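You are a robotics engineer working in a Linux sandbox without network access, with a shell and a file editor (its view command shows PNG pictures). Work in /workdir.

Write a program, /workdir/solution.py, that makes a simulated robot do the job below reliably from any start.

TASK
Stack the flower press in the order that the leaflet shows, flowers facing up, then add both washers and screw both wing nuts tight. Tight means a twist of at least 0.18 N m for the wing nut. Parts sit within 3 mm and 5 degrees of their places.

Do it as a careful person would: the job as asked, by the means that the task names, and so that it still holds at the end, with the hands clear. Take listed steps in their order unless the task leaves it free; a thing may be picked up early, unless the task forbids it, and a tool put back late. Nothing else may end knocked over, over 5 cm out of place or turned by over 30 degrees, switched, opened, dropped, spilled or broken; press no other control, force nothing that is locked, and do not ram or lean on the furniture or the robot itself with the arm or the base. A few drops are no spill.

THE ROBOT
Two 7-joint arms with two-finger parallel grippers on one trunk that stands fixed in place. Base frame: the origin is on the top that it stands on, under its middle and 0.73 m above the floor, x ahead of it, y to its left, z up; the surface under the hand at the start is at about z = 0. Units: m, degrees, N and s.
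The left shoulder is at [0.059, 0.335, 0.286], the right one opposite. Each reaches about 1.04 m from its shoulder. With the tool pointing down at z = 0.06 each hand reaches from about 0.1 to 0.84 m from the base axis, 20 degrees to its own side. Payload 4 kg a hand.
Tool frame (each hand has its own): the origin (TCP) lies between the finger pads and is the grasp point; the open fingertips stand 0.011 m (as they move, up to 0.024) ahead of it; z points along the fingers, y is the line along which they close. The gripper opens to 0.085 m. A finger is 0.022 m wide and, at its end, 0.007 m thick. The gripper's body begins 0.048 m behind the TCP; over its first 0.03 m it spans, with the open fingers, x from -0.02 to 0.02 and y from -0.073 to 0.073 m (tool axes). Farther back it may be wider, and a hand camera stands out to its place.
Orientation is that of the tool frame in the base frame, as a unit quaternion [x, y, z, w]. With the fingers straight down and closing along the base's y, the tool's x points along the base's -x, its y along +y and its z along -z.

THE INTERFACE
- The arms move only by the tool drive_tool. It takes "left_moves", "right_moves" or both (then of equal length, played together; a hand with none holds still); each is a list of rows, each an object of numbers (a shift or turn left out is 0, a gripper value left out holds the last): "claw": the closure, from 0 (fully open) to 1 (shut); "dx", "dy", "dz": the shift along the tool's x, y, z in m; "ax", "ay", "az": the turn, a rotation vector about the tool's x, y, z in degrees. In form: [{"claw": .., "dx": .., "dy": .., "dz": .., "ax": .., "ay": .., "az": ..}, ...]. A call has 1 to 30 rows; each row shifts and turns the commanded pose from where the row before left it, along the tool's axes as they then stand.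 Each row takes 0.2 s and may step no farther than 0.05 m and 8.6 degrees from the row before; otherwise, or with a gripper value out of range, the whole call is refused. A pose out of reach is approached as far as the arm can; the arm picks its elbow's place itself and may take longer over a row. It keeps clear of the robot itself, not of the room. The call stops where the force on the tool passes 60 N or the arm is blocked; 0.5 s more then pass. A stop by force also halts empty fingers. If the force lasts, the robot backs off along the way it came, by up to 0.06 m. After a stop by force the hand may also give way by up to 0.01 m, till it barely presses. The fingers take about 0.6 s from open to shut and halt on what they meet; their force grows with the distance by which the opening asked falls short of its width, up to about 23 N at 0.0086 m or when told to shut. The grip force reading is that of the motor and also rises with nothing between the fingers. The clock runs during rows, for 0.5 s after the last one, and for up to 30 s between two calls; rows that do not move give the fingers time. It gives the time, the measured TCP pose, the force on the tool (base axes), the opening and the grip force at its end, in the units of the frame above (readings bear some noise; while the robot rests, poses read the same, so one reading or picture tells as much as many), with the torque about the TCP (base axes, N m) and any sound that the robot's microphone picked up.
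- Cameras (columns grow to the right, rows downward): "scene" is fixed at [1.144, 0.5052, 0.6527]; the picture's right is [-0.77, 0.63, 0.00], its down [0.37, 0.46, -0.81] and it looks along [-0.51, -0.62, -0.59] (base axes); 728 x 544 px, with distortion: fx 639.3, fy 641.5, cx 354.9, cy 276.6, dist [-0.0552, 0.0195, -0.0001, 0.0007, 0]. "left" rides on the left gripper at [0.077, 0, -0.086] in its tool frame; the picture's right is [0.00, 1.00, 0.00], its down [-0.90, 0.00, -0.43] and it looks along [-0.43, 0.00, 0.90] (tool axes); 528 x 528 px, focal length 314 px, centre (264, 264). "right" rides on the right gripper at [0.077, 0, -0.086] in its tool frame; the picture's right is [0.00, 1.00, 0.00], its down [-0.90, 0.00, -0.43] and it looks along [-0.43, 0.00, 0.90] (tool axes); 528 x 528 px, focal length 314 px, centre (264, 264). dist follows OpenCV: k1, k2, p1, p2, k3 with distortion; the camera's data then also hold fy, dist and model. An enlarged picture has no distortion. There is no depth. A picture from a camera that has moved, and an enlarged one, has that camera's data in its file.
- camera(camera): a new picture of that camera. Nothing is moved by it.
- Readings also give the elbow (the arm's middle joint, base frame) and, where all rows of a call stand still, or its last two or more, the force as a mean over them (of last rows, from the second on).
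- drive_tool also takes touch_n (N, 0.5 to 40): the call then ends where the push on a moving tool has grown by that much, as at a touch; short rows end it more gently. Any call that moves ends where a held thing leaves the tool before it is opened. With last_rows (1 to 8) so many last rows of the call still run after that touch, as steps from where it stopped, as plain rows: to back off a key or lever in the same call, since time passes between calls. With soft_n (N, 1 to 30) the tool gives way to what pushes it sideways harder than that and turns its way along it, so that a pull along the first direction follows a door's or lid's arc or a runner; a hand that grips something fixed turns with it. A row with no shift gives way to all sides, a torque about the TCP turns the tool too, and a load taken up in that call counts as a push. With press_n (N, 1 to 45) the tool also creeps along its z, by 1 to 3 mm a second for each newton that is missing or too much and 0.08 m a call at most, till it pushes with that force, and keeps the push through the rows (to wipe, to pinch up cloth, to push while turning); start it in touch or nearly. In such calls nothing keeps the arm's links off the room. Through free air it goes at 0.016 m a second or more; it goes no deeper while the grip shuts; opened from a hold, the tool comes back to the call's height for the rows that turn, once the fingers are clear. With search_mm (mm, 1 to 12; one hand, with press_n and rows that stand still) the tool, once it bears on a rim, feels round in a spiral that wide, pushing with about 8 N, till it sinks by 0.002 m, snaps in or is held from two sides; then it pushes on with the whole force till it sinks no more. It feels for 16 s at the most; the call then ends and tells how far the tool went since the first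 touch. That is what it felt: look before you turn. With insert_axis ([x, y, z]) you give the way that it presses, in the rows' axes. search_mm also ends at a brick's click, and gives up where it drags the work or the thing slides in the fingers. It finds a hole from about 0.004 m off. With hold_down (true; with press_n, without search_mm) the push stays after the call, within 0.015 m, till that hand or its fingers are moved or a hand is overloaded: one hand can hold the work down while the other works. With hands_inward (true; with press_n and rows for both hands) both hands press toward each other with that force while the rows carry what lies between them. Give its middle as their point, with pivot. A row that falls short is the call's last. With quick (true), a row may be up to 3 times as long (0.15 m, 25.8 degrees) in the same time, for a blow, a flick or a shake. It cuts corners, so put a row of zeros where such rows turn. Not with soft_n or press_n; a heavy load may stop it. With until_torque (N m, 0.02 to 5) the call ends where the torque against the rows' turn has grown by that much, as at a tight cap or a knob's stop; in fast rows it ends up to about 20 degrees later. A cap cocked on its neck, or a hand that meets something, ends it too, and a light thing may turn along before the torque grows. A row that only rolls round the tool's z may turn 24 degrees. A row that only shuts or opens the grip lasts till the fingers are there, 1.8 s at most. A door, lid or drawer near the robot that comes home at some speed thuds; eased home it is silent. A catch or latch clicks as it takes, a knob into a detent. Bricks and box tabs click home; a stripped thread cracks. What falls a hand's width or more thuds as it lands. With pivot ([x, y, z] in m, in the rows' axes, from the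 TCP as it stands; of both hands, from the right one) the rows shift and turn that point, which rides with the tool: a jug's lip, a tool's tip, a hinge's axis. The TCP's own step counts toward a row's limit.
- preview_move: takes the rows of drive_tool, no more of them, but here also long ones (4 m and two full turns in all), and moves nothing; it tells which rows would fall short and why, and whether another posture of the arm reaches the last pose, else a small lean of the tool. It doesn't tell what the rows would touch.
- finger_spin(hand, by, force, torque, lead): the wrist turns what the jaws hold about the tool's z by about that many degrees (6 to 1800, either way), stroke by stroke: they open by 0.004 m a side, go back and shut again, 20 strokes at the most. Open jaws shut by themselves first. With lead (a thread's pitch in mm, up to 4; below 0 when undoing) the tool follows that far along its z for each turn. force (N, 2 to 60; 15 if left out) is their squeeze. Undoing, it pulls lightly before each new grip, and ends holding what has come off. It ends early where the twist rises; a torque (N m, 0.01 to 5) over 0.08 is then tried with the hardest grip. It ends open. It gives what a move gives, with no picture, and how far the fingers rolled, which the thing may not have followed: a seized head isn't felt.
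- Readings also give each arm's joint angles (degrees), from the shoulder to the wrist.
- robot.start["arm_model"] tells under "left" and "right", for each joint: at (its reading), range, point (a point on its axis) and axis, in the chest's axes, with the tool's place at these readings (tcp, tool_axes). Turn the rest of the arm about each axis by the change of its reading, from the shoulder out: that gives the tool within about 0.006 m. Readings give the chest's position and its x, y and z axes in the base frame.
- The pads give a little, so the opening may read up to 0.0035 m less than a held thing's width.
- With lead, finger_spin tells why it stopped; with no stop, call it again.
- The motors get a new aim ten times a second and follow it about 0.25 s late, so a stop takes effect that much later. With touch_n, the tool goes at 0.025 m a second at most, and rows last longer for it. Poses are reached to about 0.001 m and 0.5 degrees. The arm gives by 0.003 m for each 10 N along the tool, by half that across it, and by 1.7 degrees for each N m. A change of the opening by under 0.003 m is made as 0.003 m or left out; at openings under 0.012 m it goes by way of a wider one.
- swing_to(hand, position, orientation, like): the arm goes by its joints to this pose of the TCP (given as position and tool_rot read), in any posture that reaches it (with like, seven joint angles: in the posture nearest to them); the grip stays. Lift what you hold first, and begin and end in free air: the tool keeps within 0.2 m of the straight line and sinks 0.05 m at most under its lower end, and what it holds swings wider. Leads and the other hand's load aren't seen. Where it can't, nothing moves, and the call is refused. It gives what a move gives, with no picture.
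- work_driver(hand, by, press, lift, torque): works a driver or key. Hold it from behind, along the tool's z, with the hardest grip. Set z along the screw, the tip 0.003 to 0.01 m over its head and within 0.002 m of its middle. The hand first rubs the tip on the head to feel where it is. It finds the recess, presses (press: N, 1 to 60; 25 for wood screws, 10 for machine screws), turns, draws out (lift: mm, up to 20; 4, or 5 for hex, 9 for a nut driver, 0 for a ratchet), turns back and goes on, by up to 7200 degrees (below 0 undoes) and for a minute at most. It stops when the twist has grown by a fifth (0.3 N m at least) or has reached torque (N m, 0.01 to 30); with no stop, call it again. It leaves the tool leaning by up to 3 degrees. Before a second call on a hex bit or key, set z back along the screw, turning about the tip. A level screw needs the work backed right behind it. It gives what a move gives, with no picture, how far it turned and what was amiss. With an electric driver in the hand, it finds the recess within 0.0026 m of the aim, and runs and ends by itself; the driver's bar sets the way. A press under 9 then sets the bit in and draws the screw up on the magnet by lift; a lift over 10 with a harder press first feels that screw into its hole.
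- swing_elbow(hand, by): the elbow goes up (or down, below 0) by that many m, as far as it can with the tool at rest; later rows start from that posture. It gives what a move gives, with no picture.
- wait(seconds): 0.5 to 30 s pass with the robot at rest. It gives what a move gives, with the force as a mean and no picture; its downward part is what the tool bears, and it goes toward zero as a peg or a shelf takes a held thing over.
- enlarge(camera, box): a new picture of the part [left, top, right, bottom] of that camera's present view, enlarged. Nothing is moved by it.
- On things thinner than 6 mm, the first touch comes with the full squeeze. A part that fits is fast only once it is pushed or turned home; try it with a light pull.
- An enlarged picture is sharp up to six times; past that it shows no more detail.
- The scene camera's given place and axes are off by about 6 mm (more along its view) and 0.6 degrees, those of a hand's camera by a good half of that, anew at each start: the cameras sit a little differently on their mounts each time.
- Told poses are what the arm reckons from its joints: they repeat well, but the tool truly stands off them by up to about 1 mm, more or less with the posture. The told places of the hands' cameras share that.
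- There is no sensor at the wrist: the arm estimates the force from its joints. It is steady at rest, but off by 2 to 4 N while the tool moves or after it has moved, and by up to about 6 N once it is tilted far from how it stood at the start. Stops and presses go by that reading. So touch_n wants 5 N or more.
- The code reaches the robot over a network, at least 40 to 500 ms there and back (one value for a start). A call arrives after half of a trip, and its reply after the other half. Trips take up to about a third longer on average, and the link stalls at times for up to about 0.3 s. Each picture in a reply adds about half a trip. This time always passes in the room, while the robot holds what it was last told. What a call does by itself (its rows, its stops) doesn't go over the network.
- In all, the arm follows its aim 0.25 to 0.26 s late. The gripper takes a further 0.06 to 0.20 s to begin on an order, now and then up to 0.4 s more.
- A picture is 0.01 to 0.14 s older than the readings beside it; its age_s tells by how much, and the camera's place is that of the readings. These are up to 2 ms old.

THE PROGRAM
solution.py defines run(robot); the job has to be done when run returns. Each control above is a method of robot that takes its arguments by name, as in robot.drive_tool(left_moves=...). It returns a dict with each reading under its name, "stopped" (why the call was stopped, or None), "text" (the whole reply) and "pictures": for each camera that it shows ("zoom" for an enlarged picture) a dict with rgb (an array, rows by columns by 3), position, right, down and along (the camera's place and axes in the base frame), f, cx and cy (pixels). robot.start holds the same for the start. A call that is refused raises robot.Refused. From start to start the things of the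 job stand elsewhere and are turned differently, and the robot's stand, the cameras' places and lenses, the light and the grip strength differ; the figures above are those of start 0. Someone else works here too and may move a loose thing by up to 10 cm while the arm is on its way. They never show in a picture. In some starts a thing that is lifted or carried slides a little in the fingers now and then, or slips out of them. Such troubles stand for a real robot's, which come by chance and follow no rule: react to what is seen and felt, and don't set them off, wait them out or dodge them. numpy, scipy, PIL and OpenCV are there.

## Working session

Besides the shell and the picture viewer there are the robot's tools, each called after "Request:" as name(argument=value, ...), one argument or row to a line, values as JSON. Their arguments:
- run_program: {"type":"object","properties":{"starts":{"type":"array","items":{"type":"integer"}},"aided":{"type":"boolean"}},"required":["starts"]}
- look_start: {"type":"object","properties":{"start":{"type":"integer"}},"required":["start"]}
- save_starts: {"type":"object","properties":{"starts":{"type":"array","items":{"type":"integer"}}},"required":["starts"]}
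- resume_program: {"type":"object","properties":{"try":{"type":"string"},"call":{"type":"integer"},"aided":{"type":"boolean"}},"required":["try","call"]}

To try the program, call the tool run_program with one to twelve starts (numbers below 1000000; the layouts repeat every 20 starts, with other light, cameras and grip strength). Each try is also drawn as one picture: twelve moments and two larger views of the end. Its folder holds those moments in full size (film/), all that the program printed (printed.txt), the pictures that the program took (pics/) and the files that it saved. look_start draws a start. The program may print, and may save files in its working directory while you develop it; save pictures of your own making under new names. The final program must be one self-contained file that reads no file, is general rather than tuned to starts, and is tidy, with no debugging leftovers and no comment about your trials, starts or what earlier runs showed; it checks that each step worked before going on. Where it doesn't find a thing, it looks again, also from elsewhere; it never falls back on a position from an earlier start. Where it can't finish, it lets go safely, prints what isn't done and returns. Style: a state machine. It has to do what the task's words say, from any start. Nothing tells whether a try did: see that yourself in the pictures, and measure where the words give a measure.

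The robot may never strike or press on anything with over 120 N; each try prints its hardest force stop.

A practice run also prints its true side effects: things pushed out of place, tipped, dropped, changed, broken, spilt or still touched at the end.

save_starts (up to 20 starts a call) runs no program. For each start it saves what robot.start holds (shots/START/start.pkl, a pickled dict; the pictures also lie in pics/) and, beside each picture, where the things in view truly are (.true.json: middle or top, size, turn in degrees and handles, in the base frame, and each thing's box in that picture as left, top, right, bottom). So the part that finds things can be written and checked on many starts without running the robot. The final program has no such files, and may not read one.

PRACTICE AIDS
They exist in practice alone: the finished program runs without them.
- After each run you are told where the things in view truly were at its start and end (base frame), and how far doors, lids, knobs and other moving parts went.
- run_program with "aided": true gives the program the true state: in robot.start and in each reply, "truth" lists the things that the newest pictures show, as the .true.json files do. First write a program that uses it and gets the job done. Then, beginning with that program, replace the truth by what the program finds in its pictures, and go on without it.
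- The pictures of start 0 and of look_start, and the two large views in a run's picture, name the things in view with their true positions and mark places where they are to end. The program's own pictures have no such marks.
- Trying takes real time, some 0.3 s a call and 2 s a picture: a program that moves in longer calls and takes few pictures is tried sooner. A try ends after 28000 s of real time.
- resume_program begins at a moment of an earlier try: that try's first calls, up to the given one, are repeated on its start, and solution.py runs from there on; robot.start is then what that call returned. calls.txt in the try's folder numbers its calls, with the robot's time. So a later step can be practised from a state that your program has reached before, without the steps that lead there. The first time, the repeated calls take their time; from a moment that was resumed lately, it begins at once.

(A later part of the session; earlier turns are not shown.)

```bash
cd /workdir && cat dev/p3_parts.py
```

```text
# ---------------------------------------------------------------- the board and the leaflet

def blueness(rgb):
    return log_colour(rgb) @ np.float32([0.0, -1.0, 1.0])


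def whiteness(rgb):
    return log_colour(rgb).min(-1)


def find_board(view):
    """Frame of the blue board, x along it and y toward the robot."""
    patch = Patch(view, level_frame((0.5, 0.0, BOARD_Z), 0.0), (1.1, 1.4), 0.005)
    score, middle, yaw = find_rectangle(patch, blueness, BOARD_SIZE, 0.12)
    if score < 0.4:
        raise Setback("the board is not in sight")
    return level_frame(middle, yaw if heading(yaw + 90) @ middle < 0 else yaw + 180)


def board_margin(board, points):
    """How far inside the board's edge points lie, as seen from above."""
    return (np.divide(BOARD_SIZE, 2) - np.abs(apply(invert(board), points)[..., :2])).min(-1)


def board_colour_in(view, board):
    """The board's colour in a picture; the colours of the parts are judged against it."""
    patch = Patch(view, board, np.subtract(BOARD_SIZE, 0.04), 0.004)
    if patch.seen.sum() < 50:
        raise Setback("the board is not in sight")
    tone = log_colour(patch.rgb) @ np.float32([0.87, -0.13, -0.73])
    return patch.colour(tone < np.percentile(tone[patch.seen], 35))


def colour_gains(view, board):
    """Factors for red, green and blue that give the board its true tint in a picture."""
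    gains = BOARD_COLOUR / np.maximum(board_colour_in(view, board), 1.0)
    return gains / np.prod(gains) ** (1 / 3)


class Ground:
    """Where the board is bare, as far as a picture shows it."""

    PITCH = 0.0015

    def __init__(self, view, board):
        self.board = board
        patch = Patch(view, board, BOARD_SIZE, self.PITCH)
        red, _, blue = np.moveaxis(log_colour(patch.rgb) - log_colour(board_colour_in(view, board)), -1, 0)
        taken = np.uint8(patch.seen & (board_margin(board, patch.points) > 0.01) & (red - blue > 0.3))
        taken = cv2.morphologyEx(taken, cv2.MORPH_OPEN, np.ones((2, 2), np.uint8))
        self.distance = cv2.distanceTransform(1 - taken, cv2.DIST_L2, 5) * self.PITCH

    def clearance(self, points):
        """Level distance from each point to the nearest thing on the board."""
        cells = apply(invert(self.board), points)[..., 1::-1] / self.PITCH + np.array(self.distance.shape) // 2
        cells = np.clip(cells.round().astype(int), 0, np.array(self.distance.shape) - 1)
        return self.distance[cells[..., 0], cells[..., 1]]


def leaflet_sheet(leaflet):
    """Frame in the middle of the printed sheet, from the frame at the middle of its foot."""
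    return leaflet @ nudge([0, 0, 0, LEAFLET_SLOPE, 0, 0]) @ level_frame((0, LEAFLET_SIZE[1] / 2, 0), 0.0)


def fit_leaflet(view, leaflet, spread, reaches):
    sheet = leaflet_sheet(np.eye(4))
    points, normals, tangents = rectangle_outline(LEAFLET_SIZE)
    outline = apply(sheet, points), normals @ sheet[:3, :3].T, tangents @ sheet[:3, :3].T
    return fit_outline([view], outline, leaflet, spread, reaches, whiteness)


def find_leaflet(view, board):
    """Frame of the leaflet, which stands along the edge of the board that is nearer to the robot."""
    fits = []
    for distance in (0.01, 0.05):
        foot = board @ level_frame((0, BOARD_SIZE[1] / 2 + distance, -BOARD_Z), 0.0)
        patch = Patch(view, leaflet_sheet(foot), (0.9, 0.45), 0.004)
        _, centre, _ = find_rectangle(patch, whiteness, LEAFLET_SIZE, 0.25)
        guess = translated(foot, view.at_level(centre, patch.frame[2, 3]) - patch.frame[:3, 3])
        fits.append(fit_leaflet(view, guess, (0.04, 0.04, 0.01, 0.01, 0.01, 0.08), (0.03, 0.02, 0.01, 0.005)))
    frame, support = max(fits, key=lambda fit: fit[1])
    if support < 0.6:
        raise Setback("the leaflet is not in sight")
    return frame


def flower_in(patch, paper, least):
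    """The flower that a patch shows on paper of this colour, and its pixels; None if they are too few."""
    red, green, blue = np.moveaxis(log_colour(patch.rgb) - log_colour(paper), -1, 0)
    tints = {"fern": (green - red > 0.07) & (green - blue > 0.12),
             "poppy": (red - green > 0.3) & (np.abs(green - blue) < 0.5 * (red - green)),
             "marigold": (green - blue > 0.35) & (red > green) & (red - green < 0.45 * (green - blue)),
             "lavender": (blue - green > 0.14) & (red > green)}
    shares = {kind: (tint & patch.seen).mean() * (0.3 if kind == "fern" else 1.0) for kind, tint in tints.items()}
    kind = max(shares, key=shares.get)
    return (kind, tints[kind] & patch.seen) if shares[kind] >= least else (None, None)


def leaflet_cell(step):
    """Middle of a step's picture on the sheet; the steps are counted from 0."""
    row, column = divmod(step, 5)
    return np.array([(column - 2) * LEAFLET_CELL[0], LEAFLET_TOP_ROW - row * LEAFLET_CELL[1], 0.0])


def leaflet_rules():
    """Outline of the lines between the leaflet's steps, where no drawing comes near them."""
    x, y = np.divide(LEAFLET_CELL, 2) - 0.0007
    pairs = [(leaflet_cell(step) + (t, -y, 0), (0, -1, 0)) for step in range(10) for t in np.linspace(-0.012, 0.004, 6)]
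    pairs += [(leaflet_cell(step) + (x, t, 0), (1, 0, 0)) for step in range(10) if step % 5 < 4 for t in (0.017, 0.019, 0.021)]
    points, normals = np.array(pairs, float).transpose(1, 0, 2)
    return points, normals, np.cross(UP, normals)


def read_order(view, leaflet):
    """The parts that the leaflet's steps lay on the base, from the first to the last."""
    leaflet, _ = fit_leaflet(view, leaflet, (0.01, 0.01, 0.01, 0.01, 0.01, 0.03), (0.008, 0.004, 0.002))
    ruled, support = fit_outline([view], leaflet_rules(), leaflet_sheet(leaflet), (0.005, 0.005, 0.002, 0.01, 0.01, 0.01),
                                 (0.007, 0.004, 0.002), whiteness)
    sheet = ruled if support > 0.75 else leaflet_sheet(leaflet)
    order, redness = [], []
    for step in range(1, len(KIT) + 1):
        cell = sheet @ level_frame(leaflet_cell(step), 0.0)
        paper = Patch(view, cell @ level_frame((-0.008, 0.027, 0.0), 0.0), (0.02, 0.012), 0.001).colour()
        part = Patch(view, cell @ level_frame((0.0, 0.0003 * step - 0.0012, 0.0), -12.0), (0.052, 0.011), 0.0005)
        red, green, blue = log_colour(part.colour(np.abs(part.x) > 0.02)) - log_colour(paper)
        on_paper = red - blue < 0.35
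        order.append(flower_in(part, paper, 0.03)[0] if on_paper else "spacer")
        redness.append(0.0 if on_paper else red - green)
    order[int(np.argmax(redness))] = "lid"
    if Counter(order) != Counter(KIT):
        raise Setback("the leaflet cannot be read from here")
    return order


# ---------------------------------------------------------------- the plates

HOLES = np.array([(HOLE_X, 0.0, 0.0), (-HOLE_X, 0.0, 0.0)])
PLATE_EDGE = rectangle_outline(PLATE_SIZE)
PLATE_EDGE_AND_HOLES = rectangle_outline(PLATE_SIZE, (HOLE_X, -HOLE_X))
MATERIAL = {"base": "wood", "lid": "wood", "spacer": "card", **dict.fromkeys(FLOWERS, "paper")}


@dataclass(eq=False)
class Part:
    """A loose part as it was last seen.

    The frame of a plate or washer lies in its top face, a plate's with x toward the head of its
    print. `under` is the kind of plate that lies on it.
    """
    kind: str
    frame: np.ndarray
    score: float = 1.0
    under: str = None
    view: View = None

    @property
    def centre(self):
        return nut_middle(self.frame) if self.kind == "nut" else self.frame[:3, 3]

    @property
    def yaw(self):
        return bearing(self.frame[:3, 0])

    def corners(self, margin=0.0):
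        """Points whose hull holds the part with a margin."""
        if self.kind == "nut":
            points = np.vstack(nut_bodies())
        elif self.kind == "washer":
            points = np.vstack([ring(WASHER_RADIUS, 16, z)[0] for z in (0.0, -WASHER_THICKNESS)])
        else:
            points = box_corners(*np.outer(PLATE_SIZE, (0.5, -0.5)), (0.0, -THICKNESS[self.kind]))
        return apply(self.frame, points + margin * np.sign(points - points.mean(0)))

    def overlap(self, other, margin=0.0):
        """What share of a plate's area two plates have in common as seen from above, and its middle."""
        x, y = np.add(PLATE_SIZE, margin) / 2
        corners = [apply(p.frame, [(x, y, 0), (-x, y, 0), (-x, -y, 0), (x, -y, 0)])[:, :2] for p in (self, other)]
        area, common = cv2.intersectConvexConvex(*[np.float32(c * 1000) for c in corners])
        if area <= 0:
            return 0.0, None
        return area / 1e6 / np.prod(PLATE_SIZE), at_height(common.reshape(-1, 2).mean(0) / 1000, self.centre[2])

    def is_same(self, other):
        """Whether two sightings of plates have too much in common to be of two plates."""
        return self.overlap(other)[0] > (0.45 if MATERIAL[self.kind] == MATERIAL[other.kind] else 0.8)


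def material_of(colours, board_colour):
    """The material that each colour stands for, whether in shade or with a sheen; "" for none."""
    red, green, blue = np.moveaxis(log_colour(colours) - log_colour(board_colour), -1, 0)
    tests = {"": (red - blue < 0.1) | (red < -0.4), "wood": red - green - 0.6 * (green - blue) > 0.165,
             "card": green - blue > 0.27, "paper": red > 0.1}
    return np.select(list(tests.values()), list(tests), "")


def name_plate(view, frame, board_colour):
    """Tell from its colours which part lies in a frame (None if none), and by how much to turn the frame to its head."""
    whole, middle = (Patch(view, frame, (length, 0.048), 0.001) for length in (0.152, 0.112))
    margin = whole.seen & ((np.abs(whole.y) > 0.019) | (np.abs(whole.x) > 0.056))
    ground = whole.colour(margin)
    material = material_of(ground, board_colour)
    if material == "" or middle.seen.mean() < 0.7 or (material_of(whole.rgb[margin], board_colour) == material).mean() < 0.6:
        return None, 0.0
    if material == "paper":
        kind, printed = flower_in(middle, ground, 0.02)
    else:
        red = log_colour(middle.rgb)[..., 0]
        printed = middle.seen & (np.abs(middle.y) < 0.016) & (red < np.minimum(red[3:7].mean(0), red[-7:-3].mean(0)) - 0.17)
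        kind = "lid" if printed.mean() > 0.08 else "spacer" if material == "card" else "base"
    if kind in (None, "spacer", "base"):
        return kind, 0.0
    along, aside = middle.x[printed], np.abs(middle.y[printed])
    lead = -np.cov(along, aside)[0, 1] if kind in ("fern", "lid") else np.median(along)
    return kind, 0.0 if lead > 0 else 180.0


def find_plates(view, frame, size, board_colour):
    """The plates that lie about in a frame's xy plane within a region of it, the clearest first."""
    patch, score, yaws = outline_scores(view, PLATE_EDGE, frame, size, 0.002, np.arange(0.0, 180.0, 2.0))
    plates = []
    for peak in best_peaks(score, 0.55, 0.02 / patch.pitch, 40):
        kind, turn = name_plate(view, level_frame(patch.points[peak], yaws[peak]), board_colour)
        if kind is None:
            continue
        plate = Part(kind, level_frame(patch.points[peak], yaws[peak] + turn), float(score[peak]))
        if not any(plate.is_same(other) for other in plates):
            plates.append(plate)
    return plates


def fit_plate(view, frame, spread, close_ups=()):
    frame, _ = fit_outline([view], PLATE_EDGE, frame, spread, (0.007, 0.004, 0.002))
    return fit_outline([view, *close_ups], PLATE_EDGE_AND_HOLES, frame, spread, (0.002, 0.001))


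def find_held_plate(view, frame, spread):
    """The frame of a plate that may have slid in the fingers."""
    slides = [(0, 0, 0), (0.01, 0, 0), (-0.01, 0, 0), (0, 0, -0.005), (0.02, 0, 0), (-0.02, 0, 0)]
    turns = [(0, 0.2, 0), (0, -0.2, 0), (-frame[2, 1], 0, 0)]
    guesses = [frame @ nudge([*slide, 0, 0, 0]) for slide in slides] + [frame @ nudge([0, 0, 0, *turn]) for turn in turns]
    return max((fit_plate(view, guess, spread) for guess in guesses), key=lambda fit: fit[1])[0]


def measure_plates(view, spot, size, levels, board):
    """The plates that lie around a spot at about these heights, each in the place that its edges give."""
    board_colour, fits, plates = board_colour_in(view, board), [], []
    for z in levels:
        for plate in find_plates(view, level_frame(at_height(spot, z), 0.0), (size, size), board_colour):
            frame, support = fit_plate(view, plate.frame, (0.01, 0.01, 0.015, 0.08, 0.1, 0.05))
            kind, turn = name_plate(view, frame, board_colour)
            if kind is not None and support > 0.62:
                fits.append(Part(kind, frame @ level_frame(0 * UP, turn), support + plate.score))
    for plate in sorted(fits, key=lambda fit: -fit.score):
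        if not any(plate.is_same(other) for other in plates):
            plates.append(plate)
    for pair in itertools.combinations(plates, 2):
        common, middle = pair[0].overlap(pair[1], 0.002)
        if common > 0:
            there = material_of(Patch(view, level_frame(middle, 0.0), (0.012, 0.012), 0.001).colour(), board_colour)
            lower, upper = sorted(pair, key=lambda p: (common > 0.1 and MATERIAL[p.kind] == there, p.centre[2]))
            lower.under = upper.kind
    return plates


# ---------------------------------------------------------------- bolts and washers

def bolt_outline(toward_eye):
    """A bolt's flat top, the far side of its chamfer and the upper end of its shank."""
    level = unit(at_height(toward_eye, 0.0))
    rim, outward = ring(BOLT_RADIUS, 90, -BOLT_CHAMFER)
    far = outward @ level < 0
    sideways = np.repeat([np.cross(UP, level), np.cross(level, UP)], 16, axis=0)
    flanks = BOLT_RADIUS * sideways - np.outer(BOLT_CHAMFER + np.tile(np.linspace(0, 0.005, 16), 2), UP)
    parts = [ring_outline(BOLT_FLAT_RADIUS), (rim[far], outward[far], np.cross(UP, outward[far])),
             (flanks, sideways, [UP] * len(flanks))]
    return tuple(np.vstack(part) for part in zip(*parts))


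def find_bolt(view, guess, radius, scales=(1.0,)):
    """The middle of a bolt's top near a guess, or None. It may look larger or smaller by the scales."""
    guess = at_height(guess, BOLT_TOP_Z)
    points, *directions = bolt_outline(view.frame[:3, 3] - guess)
    place, score = max((seek(view, (scale * points, *directions), guess, radius, 0.00012) for scale in scales),
                       key=lambda found: found[1])
    return place if score > 0.48 else None


def bolt_top(press, end):
    return at_height(apply(press, (end * HOLE_X, 0, 0)), BOLT_TOP_Z)


def press_between(tops):
    """Frame of the press, on the board, from its two bolt tops."""
    return level_frame(at_height((tops[0] + tops[1]) / 2, BOARD_Z), bearing(tops[0] - tops[1]))


def fit_mount(sightings, press):
    """Where a hand's camera really sits, from sightings (view, end, pixel) of the bolt tops.

    Gives the correction to its told place, the frame of the press and the worst miss left.
    """
    spread = np.array(3 * [0.0035] + 3 * [np.radians(0.35)])

    def press_at(numbers):
        return press @ level_frame((numbers[6] / 1000, numbers[7] / 1000, 0.0), numbers[8])

    def misses(numbers):
        errors = []
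        for view, end, pixel in sightings:
            view.mount, top = nudge(numbers[:6] * spread), bolt_top(press_at(numbers), end)
            errors += list((view.project(top) - pixel) / view.pixels_per_metre(top))
        return np.array(errors)

    numbers = least_squares(lambda n: np.concatenate([misses(n) / 0.0003, n[:6]]), np.zeros(9)).x
    return nudge(numbers[:6] * spread), press_at(numbers), np.abs(misses(numbers)).max()


WASHER_OUTLINE = ring_outline(WASHER_RADIUS, WASHER_BORE)


def find_washers(view, frame, size, pitch=0.0007):
    """What looks like a washer in a region of a frame's xy plane."""
    patch, score, _ = outline_scores(view, WASHER_OUTLINE, frame, size, pitch)
    return [Part("washer", level_frame(patch.points[peak], 0.0), float(score[peak]))
            for peak in best_peaks(score, 0.5, 0.015 / pitch, 4)]


def fit_washer(view, frame, spread):
    return fit_outline([view], WASHER_OUTLINE, frame, (*spread, 1e-4), (0.003, 0.0015, 0.0007))


def measure_washer(views, guess, floor):
    """The frame of the loose washer near a guess, and its support, from close pictures, the newest first.

    It lies flat on a rail or on the floor, or it leans; which way it leans takes two pictures to tell.
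    """
    def rated(frame, support):
        supports = [support] + [fit_washer(older, frame, (0.002, 0.002, 0.002, 0.005, 0.005))[1] for older in views[1:]]
        return np.mean(supports) - min(tilt_of(frame) / 100, 0.04 + abs(tilt_of(frame) - 30) / 1000), frame, support

    view = views[0]
    middle, _ = seek(view, WASHER_OUTLINE, guess, 0.006, 0.00015)
    flat, support = fit_washer(view, level_frame(middle, 0.0), (0.004, 0.004, 0.008, 0.03, 0.03))
    for z in (RAIL_Z, floor):
        flat = view.settle(flat, z + WASHER_THICKNESS, 0.003)
    fits = [rated(flat, support)]
    for yaw in range(0, 360, 45) if fits[0][0] < 0.8 or tilt_of(flat) > 4 else ():
        leaning = level_frame(middle, yaw) @ nudge([0, 0, 0, 0, 0.5, 0])
        fits.append(rated(*fit_washer(view, leaning, (0.004, 0.004, 0.004, 0.2, 0.15))))
    return max(fits, key=lambda fit: fit[0])[1:]


# ---------------------------------------------------------------- wing nuts

def brassiness(rgb):
    red, green, blue = np.moveaxis(log_colour(rgb), -1, 0)
    return np.minimum(2 * green - red - blue, red - blue)


def gleam(rgb):
    """High on brass, also where it glares white."""
    return np.maximum(brassiness(rgb), (rgb[..., :2].min(-1) - 195) / 50)


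def nut_bodies():
    """Corners of the hub and the two wings. The nut's z is its axis, from the hub's foot up; x runs along the wings."""
    hub = np.vstack([ring(HUB_RADIUS, 32, z)[0] for z in (0.0, HUB_HEIGHT)])
    return [hub] + [np.array([(side * x, y, z) for x, z in WING_OUTLINE for y in (-0.0014, 0.0014)]) for side in (1, -1)]


def nut_outline(frame, eye):
    """A wing nut's silhouette in its own frame, as seen from the eye."""
    eye = apply(invert(frame), eye)
    across = np.linalg.svd(eye[None])[2][1:].T

    def flat(points):
        return ((points - eye) @ across / ((points - eye) @ -unit(eye))[..., None] * 1000).astype(np.float32)

    bodies = nut_bodies()
    hulls = [body[cv2.convexHull(flat(body), returnPoints=False)[:, 0]] for body in bodies]
    samples = []
    for hull in hulls:
        others = [flat(other) for other in hulls if other is not hull]
        for a, b in zip(hull, np.roll(hull, -1, axis=0)):
            normal = unit(np.cross(b - a, a - eye))
            normal *= np.sign(normal @ (a - hull.mean(0)))
            count = int(np.ceil(np.linalg.norm(np.cross(b - a, unit(eye))) / 0.0012))
            for point in a + np.outer((np.arange(count) + 0.5) / count, b - a):
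                if all(cv2.pointPolygonTest(other, flat(point + 0.0003 * normal).tolist(), False) < 0 for other in others):
                    samples.append((point, normal, unit(b - a)))
    return tuple(np.array(samples).transpose(1, 0, 2))


def fit_nut(view, frame, spread, feature=brassiness):
    support = 0.0
    for reach in (0.003, 0.0015, 0.0008):
        frame, support = fit_outline([view], nut_outline(frame, view.frame[:3, 3]), frame, spread, [reach], feature)
    return frame, support


def nut_middle(nut):
    return apply(nut, HUB_HEIGHT * UP)


# A loose nut stands on its hub, lies on its side, or leans on its hub and wings.
NUT_STANDING = np.eye(4)
NUT_LYING = rigid([[0, 0, 1], [1, 0, 0], [0, 1, 0]], (-HUB_HEIGHT, 0, HUB_RADIUS))
NUT_ON_WINGS = translated(nudge([0, 0, 0, 0, np.radians(29), 0]) @ NUT_LYING, 0.0013 * UP)
NUT_RESTS = (NUT_STANDING, NUT_LYING, NUT_ON_WINGS)
# Brightly lit wood can pass for faint brass, but not for clear brass.
FAINT_BRASS, CLEAR_BRASS = 0.25, 0.41


def brass_in(patch, least=FAINT_BRASS):
    return (np.clip((brassiness(patch.rgb) - least) / 0.25, 0, 1) * patch.seen).astype(np.float32)


def match_nut(view, place, rest, pitch):
    """The best (overlap, frame) of a nut that rests in a given way near a place, by brass and its glare."""
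    half = int(0.04 / pitch)
    patch = Patch(view, level_frame(place, 0.0), (0.12, 0.12), pitch)
    brass, eye, matches = brass_in(patch), view.frame[:3, 3] - place, []
    glare = np.float32((patch.rgb[..., :2].min(-1) > 225) | (patch.rgb.min(-1) > 195)) * patch.seen * (1 - brass)
    for yaw in range(0, 180 if rest is NUT_STANDING else 360, 8):
        nut = level_frame(0 * UP, yaw) @ rest
        shape = np.zeros((2 * half + 1, 2 * half + 1), np.float32)
        for body in nut_bodies():
            corners = (cast_flat(apply(nut, body), eye) / pitch + half) * 16
            cv2.fillConvexPoly(shape, cv2.convexHull(corners.astype(np.int32)), 1.0, shift=4)
        around = cv2.dilate(shape, np.ones((17, 17)))
        common, covered = (cv2.filter2D(brass, -1, kernel) for kernel in (shape, around))
        shining = np.minimum(cv2.filter2D(glare, -1, shape), 2.5 * common)
        overlap = (common + shining) / (shape.sum() + covered - common) * (np.hypot(patch.x, patch.y) < 0.02)
        best = np.unravel_index(overlap.argmax(), overlap.shape)
        matches.append((float(overlap[best]), translated(nut, patch.points[best])))
    return max(matches, key=lambda match: match[0])


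def find_nuts(view, frame, size, least_brass, pitch=0.0008):
    """What looks like a wing nut on a region of a frame's xy plane; the rails run along its y."""
    patch = Patch(view, frame, size, pitch)
    brass = brass_in(patch, least_brass)
    rails = cv2.morphologyEx(cv2.dilate(brass, np.ones((5, 5))), cv2.MORPH_OPEN, np.ones((int(0.055 / pitch), 1)))
    blobs = best_peaks(cv2.GaussianBlur(np.maximum(brass - rails, 0), (0, 0), 0.008 / pitch), 0.04, 0.03 / pitch, 6)
    nuts = []
    for peak in blobs:
        overlap, nut = max((match_nut(view, patch.points[peak], rest, pitch) for rest in NUT_RESTS), key=lambda match: match[0])
        if overlap > 0.3 and all(gap(nut_middle(nut), other.centre) > 0.012 for other in nuts):
            nuts.append(Part("nut", nut, overlap))
    return nuts


def measure_nut(view, place):
    """The frame of the loose nut that rests near a place, from a close picture, and its support."""
    fits = []
    for rest in NUT_RESTS:
        overlap, nut = match_nut(view, place, rest, 0.0006)
        if rest is NUT_STANDING:
            guesses, spread = [nut], (0.003, 0.003, 0.001, 0.02, 0.02, 0.15)
        else:
            guesses = [nut @ level_frame(0 * UP, roll) for roll in (0, 18, -18)]
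            spread = (0.003, 0.001, 0.003, 0.05, 0.15, 0.1)
        for guess in guesses:
            frame, support = fit_nut(view, guess, spread, gleam)
            frame = view.settle(frame, nut[2, 3], 0.004 if rest is NUT_STANDING else 0.0)
            fits.append((support + 0.5 * overlap - abs(tilt_of(frame) - tilt_of(rest)) / 100, frame, support))
    return max(fits, key=lambda fit: fit[0])[1:]


def find_held_nut(view, in_hand):
    """The frame of a nut that may have slid or tipped between the fingers, and its support."""
    middle = translated(np.eye(4), HUB_HEIGHT / 2 * UP)
    slides = [(0, 0, 0), (0.003, 0, 0), (-0.003, 0, 0), (0, 0, -0.003)]
    guesses = [nudge([*slide, 0, 0, 0]) for slide in slides] + [middle @ nudge([0, 0, 0, 0, dip, 0]) @ invert(middle) for dip in (0.25, -0.25)]
    fits = [fit_nut(view, view.tool @ in_hand @ guess, (0.002, 0.001, 0.002, 0.02, 0.1, 0.1)) for guess in guesses]
    return max(fits, key=lambda fit: fit[1])


def find_nut_on_bolt(view, top, seat):
    """The frame of the nut that sits on a bolt, or None. The bolt's top, seen in its bore, tells how high it sits."""
    fits = []
    for z in np.linspace(seat, BOLT_TOP_Z - 0.002, 3):
        overlap, nut = match_nut(view, at_height(top, z), NUT_STANDING, 0.0006)
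        for place in (nut[:3, 3], at_height(top, z)) if overlap > 0.3 else ():
            frame, support = fit_nut(view, rigid(nut[:3, :3], place), (0.0015, 0.0015, 0.003, 0.01, 0.01, 0.15))
            fits.append((support - 10 * gap(frame[:3, 3], top), frame))
    merit, frame = max(fits, key=lambda fit: fit[0], default=(0.0, None))
    if merit < 0.5 or frame[2, 3] < seat - 0.006:
        return None
    flat, score = seek(view, ring_outline(BOLT_FLAT_RADIUS), at_height(frame[:3, 3], BOLT_TOP_Z), 0.002, 0.0001)
    sight = nut_middle(frame) - view.frame[:3, 3]
    if score > 0.55 and gap(sight, 0 * UP) > 0.02:
        frame = translated(frame, sight * ((flat - nut_middle(frame))[:2] @ sight[:2]) / (sight[:2] @ sight[:2]))
    return frame
```

```bash
cd /workdir && cat dev/p4_arm.py
```

```text
# ---------------------------------------------------------------- the arms
#
# A pose is (x, y, z, azimuth, lean). The fingers always close along a level line. The
# azimuth is the side on which the hand's camera stands; a positive lean tips the fingers
# toward that side, which brings the camera on top.

CARRY_Z = 0.116
HIGH_Z = 0.37
FULL_OPENING = 0.085
ARM_REACH = 0.716
JOINT_MARGIN = np.array([10, 10, 10, 6, 10, 6, 14])
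ELBOW_SWIVEL = 15.0
LINK_RADIUS = 0.062
ARM_STIFFNESS = np.array([5000.0, 5000.0, 2200.0])


def hand_spheres(opening):
    """Spheres (x, y, z, radius) in the tool frame: two for the fingertips, then hand, camera and wrist."""
    pairs = [(0, opening / 2 + 0.003, 0.010, 0.012), (0, 0.012 + 0.39 * opening, -0.035, 0.020),
             (0, 0.041 + 0.13 * opening, -0.065, 0.022), (0.06, 0.028, -0.14, 0.030)]
    single = [(0, 0, -0.105, 0.043), (0, 0, -0.15, 0.045), (0, 0, -0.2, 0.045), (0, 0, -0.25, 0.046),
              (0, 0, -0.31, 0.052), (-0.035, 0, -0.092, 0.024), (0.08, 0, -0.095, 0.024)]
    return np.array([(x, side * y, z, r) for x, y, z, r in pairs for side in (1, -1)] + single)


def tool_axes(azimuth, lean):
    side, a = heading(np.asarray(azimuth, float)), np.radians(np.asarray(lean, float))[..., None]
    x, z = side * np.cos(a) + UP * np.sin(a), side * np.sin(a) - UP * np.cos(a)
    return np.stack([x, np.cross(z, x), z], axis=-1)


def tool_frame(pose):
    return rigid(tool_axes(pose[3], pose[4]), pose[:3])


def pose_of(frame):
    azimuth = bearing(np.cross(UP, frame[:3, 1]))
    return np.array([*frame[:3, 3], azimuth, np.degrees(np.arctan2(frame[:3, 2] @ heading(azimuth), -frame[2, 2]))])


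def pose_with(point_in_tool, place, azimuth, lean=0.0):
    """The pose that brings a point of the tool frame to a place."""
    return np.array([*(place - tool_axes(azimuth, lean) @ point_in_tool), azimuth, lean])


def moved(pose, shift):
    return pose + np.array([*shift, 0.0, 0.0])


def raised(pose, z):
    return moved(pose, UP * (z - pose[2]))


def between(waypoints, stride=0.047, turn=8.3):
    """Poses at even steps along straight lines through the waypoints."""
    poses = [waypoints[0]]
    for a, b in zip(waypoints, waypoints[1:]):
        count = np.ceil(max(np.linalg.norm((b - a)[:3]) / stride, np.linalg.norm((b - a)[3:]) / turn, 1))
        poses += list(np.linspace(a, b, int(count) + 1)[1:])
    return np.array(poses)


def elbow_room(bodies, other):
    """How well bodies of one arm stay off a body of the other, on the scale of Arm.ease."""
    distances = np.linalg.norm(bodies[0][:, :, None] - other[0][0], axis=-1) - bodies[1][:, None] - other[1]
    return (distances.min((1, 2)) - 0.012) / 0.03


@dataclass
class Load:
    """A part in a hand: the part as it lay, and its frame in the tool frame."""
    part: Part
    frame: np.ndarray


class Room:
    """What the arms have to keep clear of. The holder is the arm that holds the press down, if one does."""

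    def __init__(self):
        self.board = self.leaflet = self.press = self.holder = None
        self.stack_top = BOARD_Z + THICKNESS["base"]
        self.post_radius, self.post_top = BOLT_RADIUS, BOLT_TOP_Z

    def on_press(self, z, turn=0.0):
        """A level frame over the middle of the press."""
        return self.press @ level_frame(UP * (z - BOARD_Z), turn)

    def press_bodies(self):
        """Corners of the stack and of the two bolts with what sits on them."""
        stack = box_corners(*np.outer(PLATE_SIZE, (0.5, -0.5)), (BOARD_Z, self.stack_top))
        post = np.vstack([ring(self.post_radius, 12, z)[0] for z in (self.stack_top, self.post_top)])
        return [apply(self.on_press(0.0), body) for body in (stack, post + (HOLE_X, 0, 0), post - (HOLE_X, 0, 0))]

    def floor_under(self, point):
        """Height of the stack, the board or the table, whichever is next below a point."""
        if self.press is not None and point[2] > self.stack_top and self.to_press(at_height(point, BOARD_Z)) == 0:
            return self.stack_top
        return BOARD_Z if board_margin(self.board, point) > 0 else 0.001

    def to_press(self, points):
        x, y, z = np.moveaxis(np.abs(apply(invert(self.on_press(0.0)), points)), -1, 0)
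        stack = np.maximum([x - PLATE_SIZE[0] / 2, y - PLATE_SIZE[1] / 2, z - self.stack_top], 0.0)
        post = np.maximum([np.hypot(x - HOLE_X, y) - self.post_radius, z - self.post_top], 0.0)
        return np.minimum(np.linalg.norm(stack, axis=0), np.linalg.norm(post, axis=0))

    def to_leaflet(self, points):
        if self.leaflet is None:
            return np.ones(points.shape[:-1])
        x, y, z = np.moveaxis(apply(invert(self.leaflet), points), -1, 0)
        face, top = z * np.cos(LEAFLET_SLOPE) - y * np.sin(LEAFLET_SLOPE), LEAFLET_SIZE[1] * np.sin(LEAFLET_SLOPE)
        return np.max([face, z - top, np.abs(x) - LEAFLET_SIZE[0] / 2, y - 0.2], axis=0)

    def to_work(self, points):
        """Distance to the board with its parts, the press, and whatever lies beyond the board's ends."""
        floor = np.full(points.shape[:-1], RAIL_Z + 0.004)
        if self.board is not None:
            along = np.abs(apply(invert(self.board), points)[..., 0])
            floor += np.clip(2 * (along - BOARD_SIZE[0] / 2), 0.0, 0.1)
        above = points[..., 2] - floor
        return above if self.press is None else np.minimum(above, self.to_press(points))


class Arm:
    """One arm with its gripper and camera."""

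    def __init__(self, robot, side, room):
        self.robot, self.side, self.room = robot, side, room
        self.reading = robot.start
        self.outward = 1.0 if side == "left" else -1.0
        model, chest = robot.start["arm_model"][side], np.array(robot.start["chest position"])
        self.shoulder, elbow, wrist = np.array(model["point"])[[1, 3, 5]] + chest
        tcp, axes = model["tcp"] + chest, np.array(model["tool_axes"]).T
        self.lengths = np.linalg.norm([elbow - self.shoulder, wrist - elbow, tcp - wrist], axis=1)
        self.limits = np.array(model["range"], float)
        self.aim = self.frame
        self.lens = View(robot.start["pictures"][side])
        self.camera_in_tool = invert(rigid(axes, self.frame[:3, 3])) @ self.lens.told
        self.mount = self.load = None
        self.gains = 1.0
        self.parked = False

    # -- readings

    def read(self, name):
        return self.reading[f"{self.side}_{name}"]

    @property
    def frame(self):
        return rigid(Rotation.from_quat(self.read("tool_rot")).as_matrix(), self.read("position"))

    @property
    def pose(self):
        return pose_of(self.frame)

    @property
    def opening(self):
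        return self.read("gripper_width")

    # -- reach

    def _joint_angles(self, elbow, wrist, axes):
        """The turn about each joint's axis, from the axis before it to the one after it."""
        upper, fore, hand = unit(elbow - self.shoulder), unit(wrist - elbow), axes[..., 2]
        up = np.broadcast_to(UP, upper.shape)
        chain = np.stack([np.broadcast_to(heading(0.0), upper.shape), up, unit(np.cross(up, upper)), upper,
                          unit(np.cross(upper, fore)), fore, unit(np.cross(fore, hand)), hand, axes[..., 0]], axis=-2)
        before, axis, after = chain[..., :-2, :], chain[..., 1:-1, :], chain[..., 2:, :]
        turns = np.degrees(np.arctan2((np.cross(before, after) * axis).sum(-1), (before * after).sum(-1)))
        out = self.outward
        return wrap(turns * [-out, 1, out, 1, out, 1, out] + [90 * out, 0, 0, 0, 0, 0, -90 * out])

    def posture(self, poses, swivel=ELBOW_SWIVEL):
        """Joint angles, elbow and wrist for poses, with the elbow swung outward by `swivel`."""
        axes = tool_axes(poses[..., 3], poses[..., 4])
        wrist = poses[..., :3] - self.lengths[2] * axes[..., 2]
        span = np.linalg.norm(wrist - self.shoulder, axis=-1, keepdims=True)
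        line = (wrist - self.shoulder) / span
        ahead = (self.lengths[0] ** 2 - self.lengths[1] ** 2 + span ** 2) / (2 * span)
        top = unit(UP - line[..., 2:] * line)
        sideways = top * np.cos(np.radians(swivel)) + self.outward * np.cross(top, line) * np.sin(np.radians(swivel))
        elbow = self.shoulder + ahead * line + np.sqrt(np.maximum(self.lengths[0] ** 2 - ahead ** 2, 1e-6)) * sideways
        return self._joint_angles(elbow, wrist, axes), elbow, wrist

    def body(self, poses, opening, elbow=None):
        """Spheres around the hand and the links for each pose: their centres and their radii."""
        _, planned_elbow, wrist = self.posture(poses)
        elbow = planned_elbow if elbow is None else np.broadcast_to(elbow, wrist.shape)
        spheres = hand_spheres(opening)
        hand = poses[:, None, :3] + np.einsum("nij,kj->nki", tool_axes(poses[:, 3], poses[:, 4]), spheres[:, :3])
        links = np.stack([a + t * (b - a) for a, b in ((self.shoulder, elbow), (elbow, wrist))
                          for t in np.linspace(0.25, 1, 6)], axis=1)
        return np.concatenate([hand, links], axis=1), np.concatenate([spheres[:, 3], np.full(links.shape[1], LINK_RADIUS)])

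    def ease(self, poses, opening=FULL_OPENING):
        """How comfortably the arm takes each pose: below 0 it cannot, from 1 on it has room to spare."""
        poses = np.atleast_2d(poses)
        joints, elbow, wrist = self.posture(poses)
        forward = (unit(elbow - self.shoulder) * unit((wrist - self.shoulder) * (1, 1, 0))).sum(-1)
        slack = np.minimum(joints - self.limits[:, 0], self.limits[:, 1] - joints) - JOINT_MARGIN
        centres, radii = self.body(poses, opening)
        margins = [slack.min(-1) / 20, (np.abs(joints[:, 5]) - 18) / 20, (forward - 0.05) / 0.2,
                   (ARM_REACH - np.linalg.norm(wrist - self.shoulder, axis=-1)) / 0.03,
                   ((self.room.to_work(centres) - radii)[:, 2:].min(-1) - 0.002) / 0.012,
                   ((self.room.to_leaflet(centres) - radii).min(-1) - 0.004) / 0.025]
        holder = self.room.holder
        if holder not in (None, self):
            margins.append(elbow_room((centres, radii), holder.body(holder.pose[None], 0.0, holder.read("elbow"))))
        return np.min(margins, axis=0)

    def is_twisted(self):
        """Whether the arm has drifted far from the posture that the plans assume."""
        joints = self.read("joint angles")
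        elbow = self.posture(self.pose)[1]
        return joints[1] < 0 or np.abs(joints[:5]).max() > 150 or np.linalg.norm(elbow - self.read("elbow")) > 0.2

    def _ways(self, start, end):
        """Lists of waypoints worth trying between two poses; they keep a comfortable distance from the shoulder."""
        def via(z, share_of_way, share_of_turn):
            outward = at_height(start + share_of_way * (end - start), 0.0) - at_height(self.shoulder, 0.0)
            place = self.shoulder + unit(outward) * np.clip(np.linalg.norm(outward), 0.42, 0.66 if z < HIGH_Z else 0.57)
            return np.array([*place[:2], z, start[3] + share_of_turn * (end - start)[3], 0.0])

        yield []
        for z in (0.2, HIGH_Z):
            above_start, above_end = ([raised(pose, max(z, pose[2]))] for pose in (start, end))
            vias = [[via(z, *shares)] for shares in itertools.product((0.5, 0.2, 0.8, 0, 1), (0.5, 0, 1))]
            arcs = [[via(z, share, np.clip(share + lead, 0, 1)) for share in (0.0, 0.35, 0.65, 1.0)] for lead in (0, 0.5, -0.5)]
            for way in vias + arcs + [arc[1:3] for arc in arcs]:
                yield from (way, way + above_end, above_start + way)

    def route(self, start, goal):
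        """Waypoints from one raised pose to another that keep within the joints' ranges and well clear of things."""
        least = min(0.0, *self.ease([start, goal])) - 0.15
        turn = wrap(goal[3] - start[3])
        best, best_cost = None, np.inf
        for azimuth in start[3] + np.array([turn, turn - np.copysign(360, turn)]):
            end = np.array([*goal[:3], azimuth, goal[4]])
            for way in self._ways(start, end):
                poses = between([start, *way, end])
                if len(poses) >= best_cost:
                    continue
                ease = self.ease(poses)
                sweep = (self.room.to_leaflet(poses[:, :3]) - 0.075) / 0.04
                from_ends = np.minimum(np.arange(len(poses)), np.arange(len(poses))[::-1])
                comfort = np.minimum(ease + 0.15 * from_ends * (from_ends < 4), 1.0)
                cost = len(poses) + 10 * (1 - comfort.min()) + 40 * np.maximum(1 - sweep, 0).max()
                if ease.min() >= least and sweep.min() >= min(0.0, sweep[0], sweep[-1]) - 0.1 and cost < best_cost:
                    best, best_cost = [*way, end], cost
        if best is None:
            raise Setback(f"no clear way for the {self.side} arm")
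        return best

    # -- motion: rows_* give rows and carry the aim along, play runs them

    def rows_to(self, *waypoints, stride=0.047):
        start = pose_of(self.aim)
        start[3] = waypoints[0][3] + wrap(start[3] - waypoints[0][3])
        rows = []
        for pose in between([start, *waypoints], stride)[1:]:
            step = invert(self.aim) @ tool_frame(pose)
            shift, turn = step[:3, 3].round(4), Rotation.from_matrix(step[:3, :3]).as_rotvec(degrees=True).round(1)
            rows.append(dict(zip(("dx", "dy", "dz", "ax", "ay", "az"), [*shift.tolist(), *turn.tolist()])))
            self.aim = self.aim @ nudge([*shift, *np.radians(turn)])
        return rows

    def rows_roll(self, angle, step=22.5):
        """A turn about the tool's own axis, clockwise as seen from the wrist."""
        count = max(int(np.ceil(abs(angle) / step - 1e-6)), 1)
        self.aim = self.aim @ level_frame(0 * UP, angle)
        return count * [{"az": float(angle / count)}]

    def rows_advance(self, distance):
        self.aim = self.aim @ level_frame(distance * UP, 0.0)
        return [{"dz": float(distance)}]

    def rows_relax(self):
        """Take any push off the tool."""
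        return self.rows_to(np.array([*self.pose[:3], *pose_of(self.aim)[3:]]))

    @staticmethod
    def rows_open(*openings):
        return [{"claw": float(np.clip(1 - opening / FULL_OPENING, 0, 1))} for opening in openings]

    def play(self, rows, **options):
        """Run rows; True if they all ran."""
        for first in range(0, len(rows), 30):
            try:
                self.reading = self.robot.drive_tool(**{f"{self.side}_moves": rows[first:first + 30]}, **options)
            except self.robot.Refused as refusal:
                self.aim = self.frame
                raise Setback(f"a move was refused: {refusal}") from refusal
            stop = self.reading["stopped"] or ""
            if stop:
                rep(self, 'stop')
                self.aim = self.frame
            if self.load and (self.opening < 0.0015 or "left the tool" in stop):
                kind, self.load = self.load.part.kind, None
                raise Setback(f"the {kind} slipped out of the fingers")
            if stop:
                return False
        return True

    def move(self, pose, stride=0.04, **options):
        """Go straight to a pose nearby; True unless a touch ended the move."""
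        self.parked = False
        done = self.play(self.rows_to(pose, stride=stride), **options)
        if np.linalg.norm(self.frame[:3, 3] - self.aim[:3, 3]) > 0.012:
            self.aim = self.frame
            raise Setback(f"the {self.side} arm fell short")
        return done

    def rise(self, z=CARRY_Z):
        pose = pose_of(self.aim)
        if pose[2] < z - 0.004:
            self.move(raised(pose, z))

    def close_in(self, pose, heights=(0.010, 0.004, 0.0)):
        """Come down to a pose in steps, taking out what the joints' friction leaves over; gives the pose aimed at."""
        trim = np.zeros(5)
        for height in (*heights, 0.0, 0.0):
            goal = moved(pose, height * UP)
            self.move(goal + trim)
            miss = goal - self.pose
            miss[3] = wrap(miss[3])
            if height == 0 and np.linalg.norm(miss[:2]) < 0.00045:
                break
            trim += 0.8 * miss
        return pose_of(self.aim)

    def travel(self, goal, opening=None):
        """Go to a raised pose by a clear way; the fingers may be set to an opening meanwhile."""
        self.rise()
        self.parked = False
        start = pose_of(self.aim)
        rows = self.rows_to(start, *self.route(start, goal))[1:]
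        if opening is not None:
            rows = [{**rows[0], **self.rows_open(opening)[0]}, *rows[1:], *(3 - len(rows)) * [{}]]
        self.play(rows)
        miss = invert(tool_frame(goal)) @ self.frame
        note(posture_text(self))
        if np.linalg.norm(miss[:3, 3]) > 0.006 or Rotation.from_matrix(miss[:3, :3]).magnitude() > 0.04:
            note('SHORT', goal, self.pose, self.reading['text'][:700])
            self.aim = self.frame
            raise Setback(f"the {self.side} arm fell short")
        self._take_out_drift()

    def _take_out_drift(self):
        """Rows are relative, so over a long way the aim drifts from the robot's: by whatever exceeds the joints' slack."""
        miss = invert(self.aim) @ self.frame
        parts = (miss[:3, 3], 0.0008), (Rotation.from_matrix(miss[:3, :3]).as_rotvec(), np.radians(0.35))
        self.aim = self.aim @ nudge(np.concatenate([unit(part) * max(np.linalg.norm(part) - slack, 0.0) for part, slack in parts]))

    def park(self, swing=False):
        """Wait high up at the robot's side, in the posture that the plans assume."""
        if self.parked:
            return
        spot = at_height(self.shoulder + 0.43 * heading(42 * self.outward), HIGH_Z)
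        poses = np.array([(*spot, azimuth, 0.0) for azimuth in range(0, 360, 10)])
        pose = poses[np.abs(self.posture(poses)[0][:, 6] - np.clip(self.read("joint angles")[6], -80, 80)).argmin()]
        joints = self.posture(pose)[0]
        try:
            self.move(raised(self.pose, HIGH_Z)) if swing else self.travel(pose)
        except Setback:
            if self.pose[2] < HIGH_Z - 0.04:
                raise
        if np.abs(joints - self.read("joint angles")).max() > 45 or gap(self.pose, spot) > 0.02:
            quaternion = Rotation.from_matrix(tool_axes(*pose[3:])).as_quat()
            self.reading = self.robot.swing_to(hand=self.side, position=spot.tolist(), orientation=quaternion.tolist(),
                                               like=joints.tolist())
            self.aim = tool_frame(pose)
        self.parked = True

    def bear_down(self, force, tare):
        """Press straight down with about this force and give way sideways, until rows_relax ends it."""
        for _ in range(8):
            excess = self.read("ft_force") - tare - force * UP
            if np.abs(excess).max() < 3.5:
                break
            self.play(self.rows_to(moved(pose_of(self.aim), np.clip(excess / ARM_STIFFNESS, -0.008, 0.008))))
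            note('bear', (self.aim - self.frame)[:3, 3] * 1000, self.read("ft_force"), self.pose)

    def feel_for_hole(self):
        """Push the load lightly straight down and feel round until it sinks; then take the push off."""
        self.play([{}], press_n=6, search_mm=2.5, insert_axis=(-self.frame[2, :3]).tolist())
        self.aim = self.frame
        self.move(moved(self.pose, 0.002 * UP))

    # -- the fingers

    def grasp(self, part, least, most):
        """Shut the fingers on a part and check its width."""
        self.play(self.rows_open(0.0))
        rep(self, 'grasp')
        if not least < self.opening < most:
            raise Setback(f"the fingers missed the {part.kind}")
        self.load = Load(part, invert(self.frame) @ part.frame)

    def lift(self):
        """Raise the load gently and straight up, higher if it hangs aslant."""
        pose, part = pose_of(self.aim), self.load.part
        dip = max(part.centre[2] - part.corners()[:, 2].min() - 0.015, 0.0)
        self.play(self.rows_to(moved(pose, 0.01 * UP), stride=0.005)
                  + self.rows_to(raised(pose, max(pose[2] + 0.03, CARRY_Z + dip)), stride=0.04))

    def release(self, opening, z):
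        """Take any push off, open the fingers and draw back up to a height."""
        self.load = None
        rows = self.rows_relax() if self.pose[2] > self.aim[2, 3] + 0.002 else []
        self.play(rows + self.rows_open(opening))
        self.rise(z)

    # -- the camera

    def _view(self, picture):
        view = View(picture, self.mount, self.gains)
        view.tool = view.told @ invert(self.camera_in_tool)
        inner, tip = self.opening / 2, fingertip_reach(self.opening)
        bodies = [box_corners((-0.022, 0.022), (-0.05, 0.05), (-0.07, -0.046))]
        for side in (1, -1):
            bodies.append(box_corners((-0.013, 0.013), side * np.array([inner - 0.0015, inner + 0.012]), (-0.02, tip + 0.002)))
            bodies.append(np.vstack([box_corners((-0.02, 0.02), side * np.array([inner - 0.002, inner + 0.028]), [tip - 0.03]),
                                     box_corners((-0.02, 0.02), side * np.array([min(inner, 0.015), 0.08]), [-0.06])]))
        return view.without(*[apply(view.tool, corners) for corners in bodies])

    def look(self):
        """A new picture. Until the camera is calibrated, the board in each one tells its colour cast."""
        picture = self.robot.camera(camera=self.side)["pictures"][self.side]
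        if self.mount is None and self.room.board is not None:
            self.gains = self.gains * colour_gains(self._view(picture), self.room.board)
        return self._view(picture)

    def look_closely(self, points, margin):
        """An enlarged picture of the part of the view around these points."""
        self.lens.told = self.frame @ self.camera_in_tool
        box = box_around(self.lens, points, margin)
        return self._view(self.robot.enlarge(camera=self.side, box=box)["pictures"]["zoom"])


def box_around(view, points, margin):
    points = np.atleast_2d(points)
    pixels = view.project(points)
    low, high = pixels.min(0), pixels.max(0)
    half = (high - low) / 2 + margin * view.pixels_per_metre(points.mean(0))
    half = np.clip((half / view.size).max(), 1 / 12, 0.5) * view.size
    centre = np.clip((low + high) / 2, half, view.size - half)
    return [int(round(n)) for n in (*(centre - half), *(centre + half))]
```

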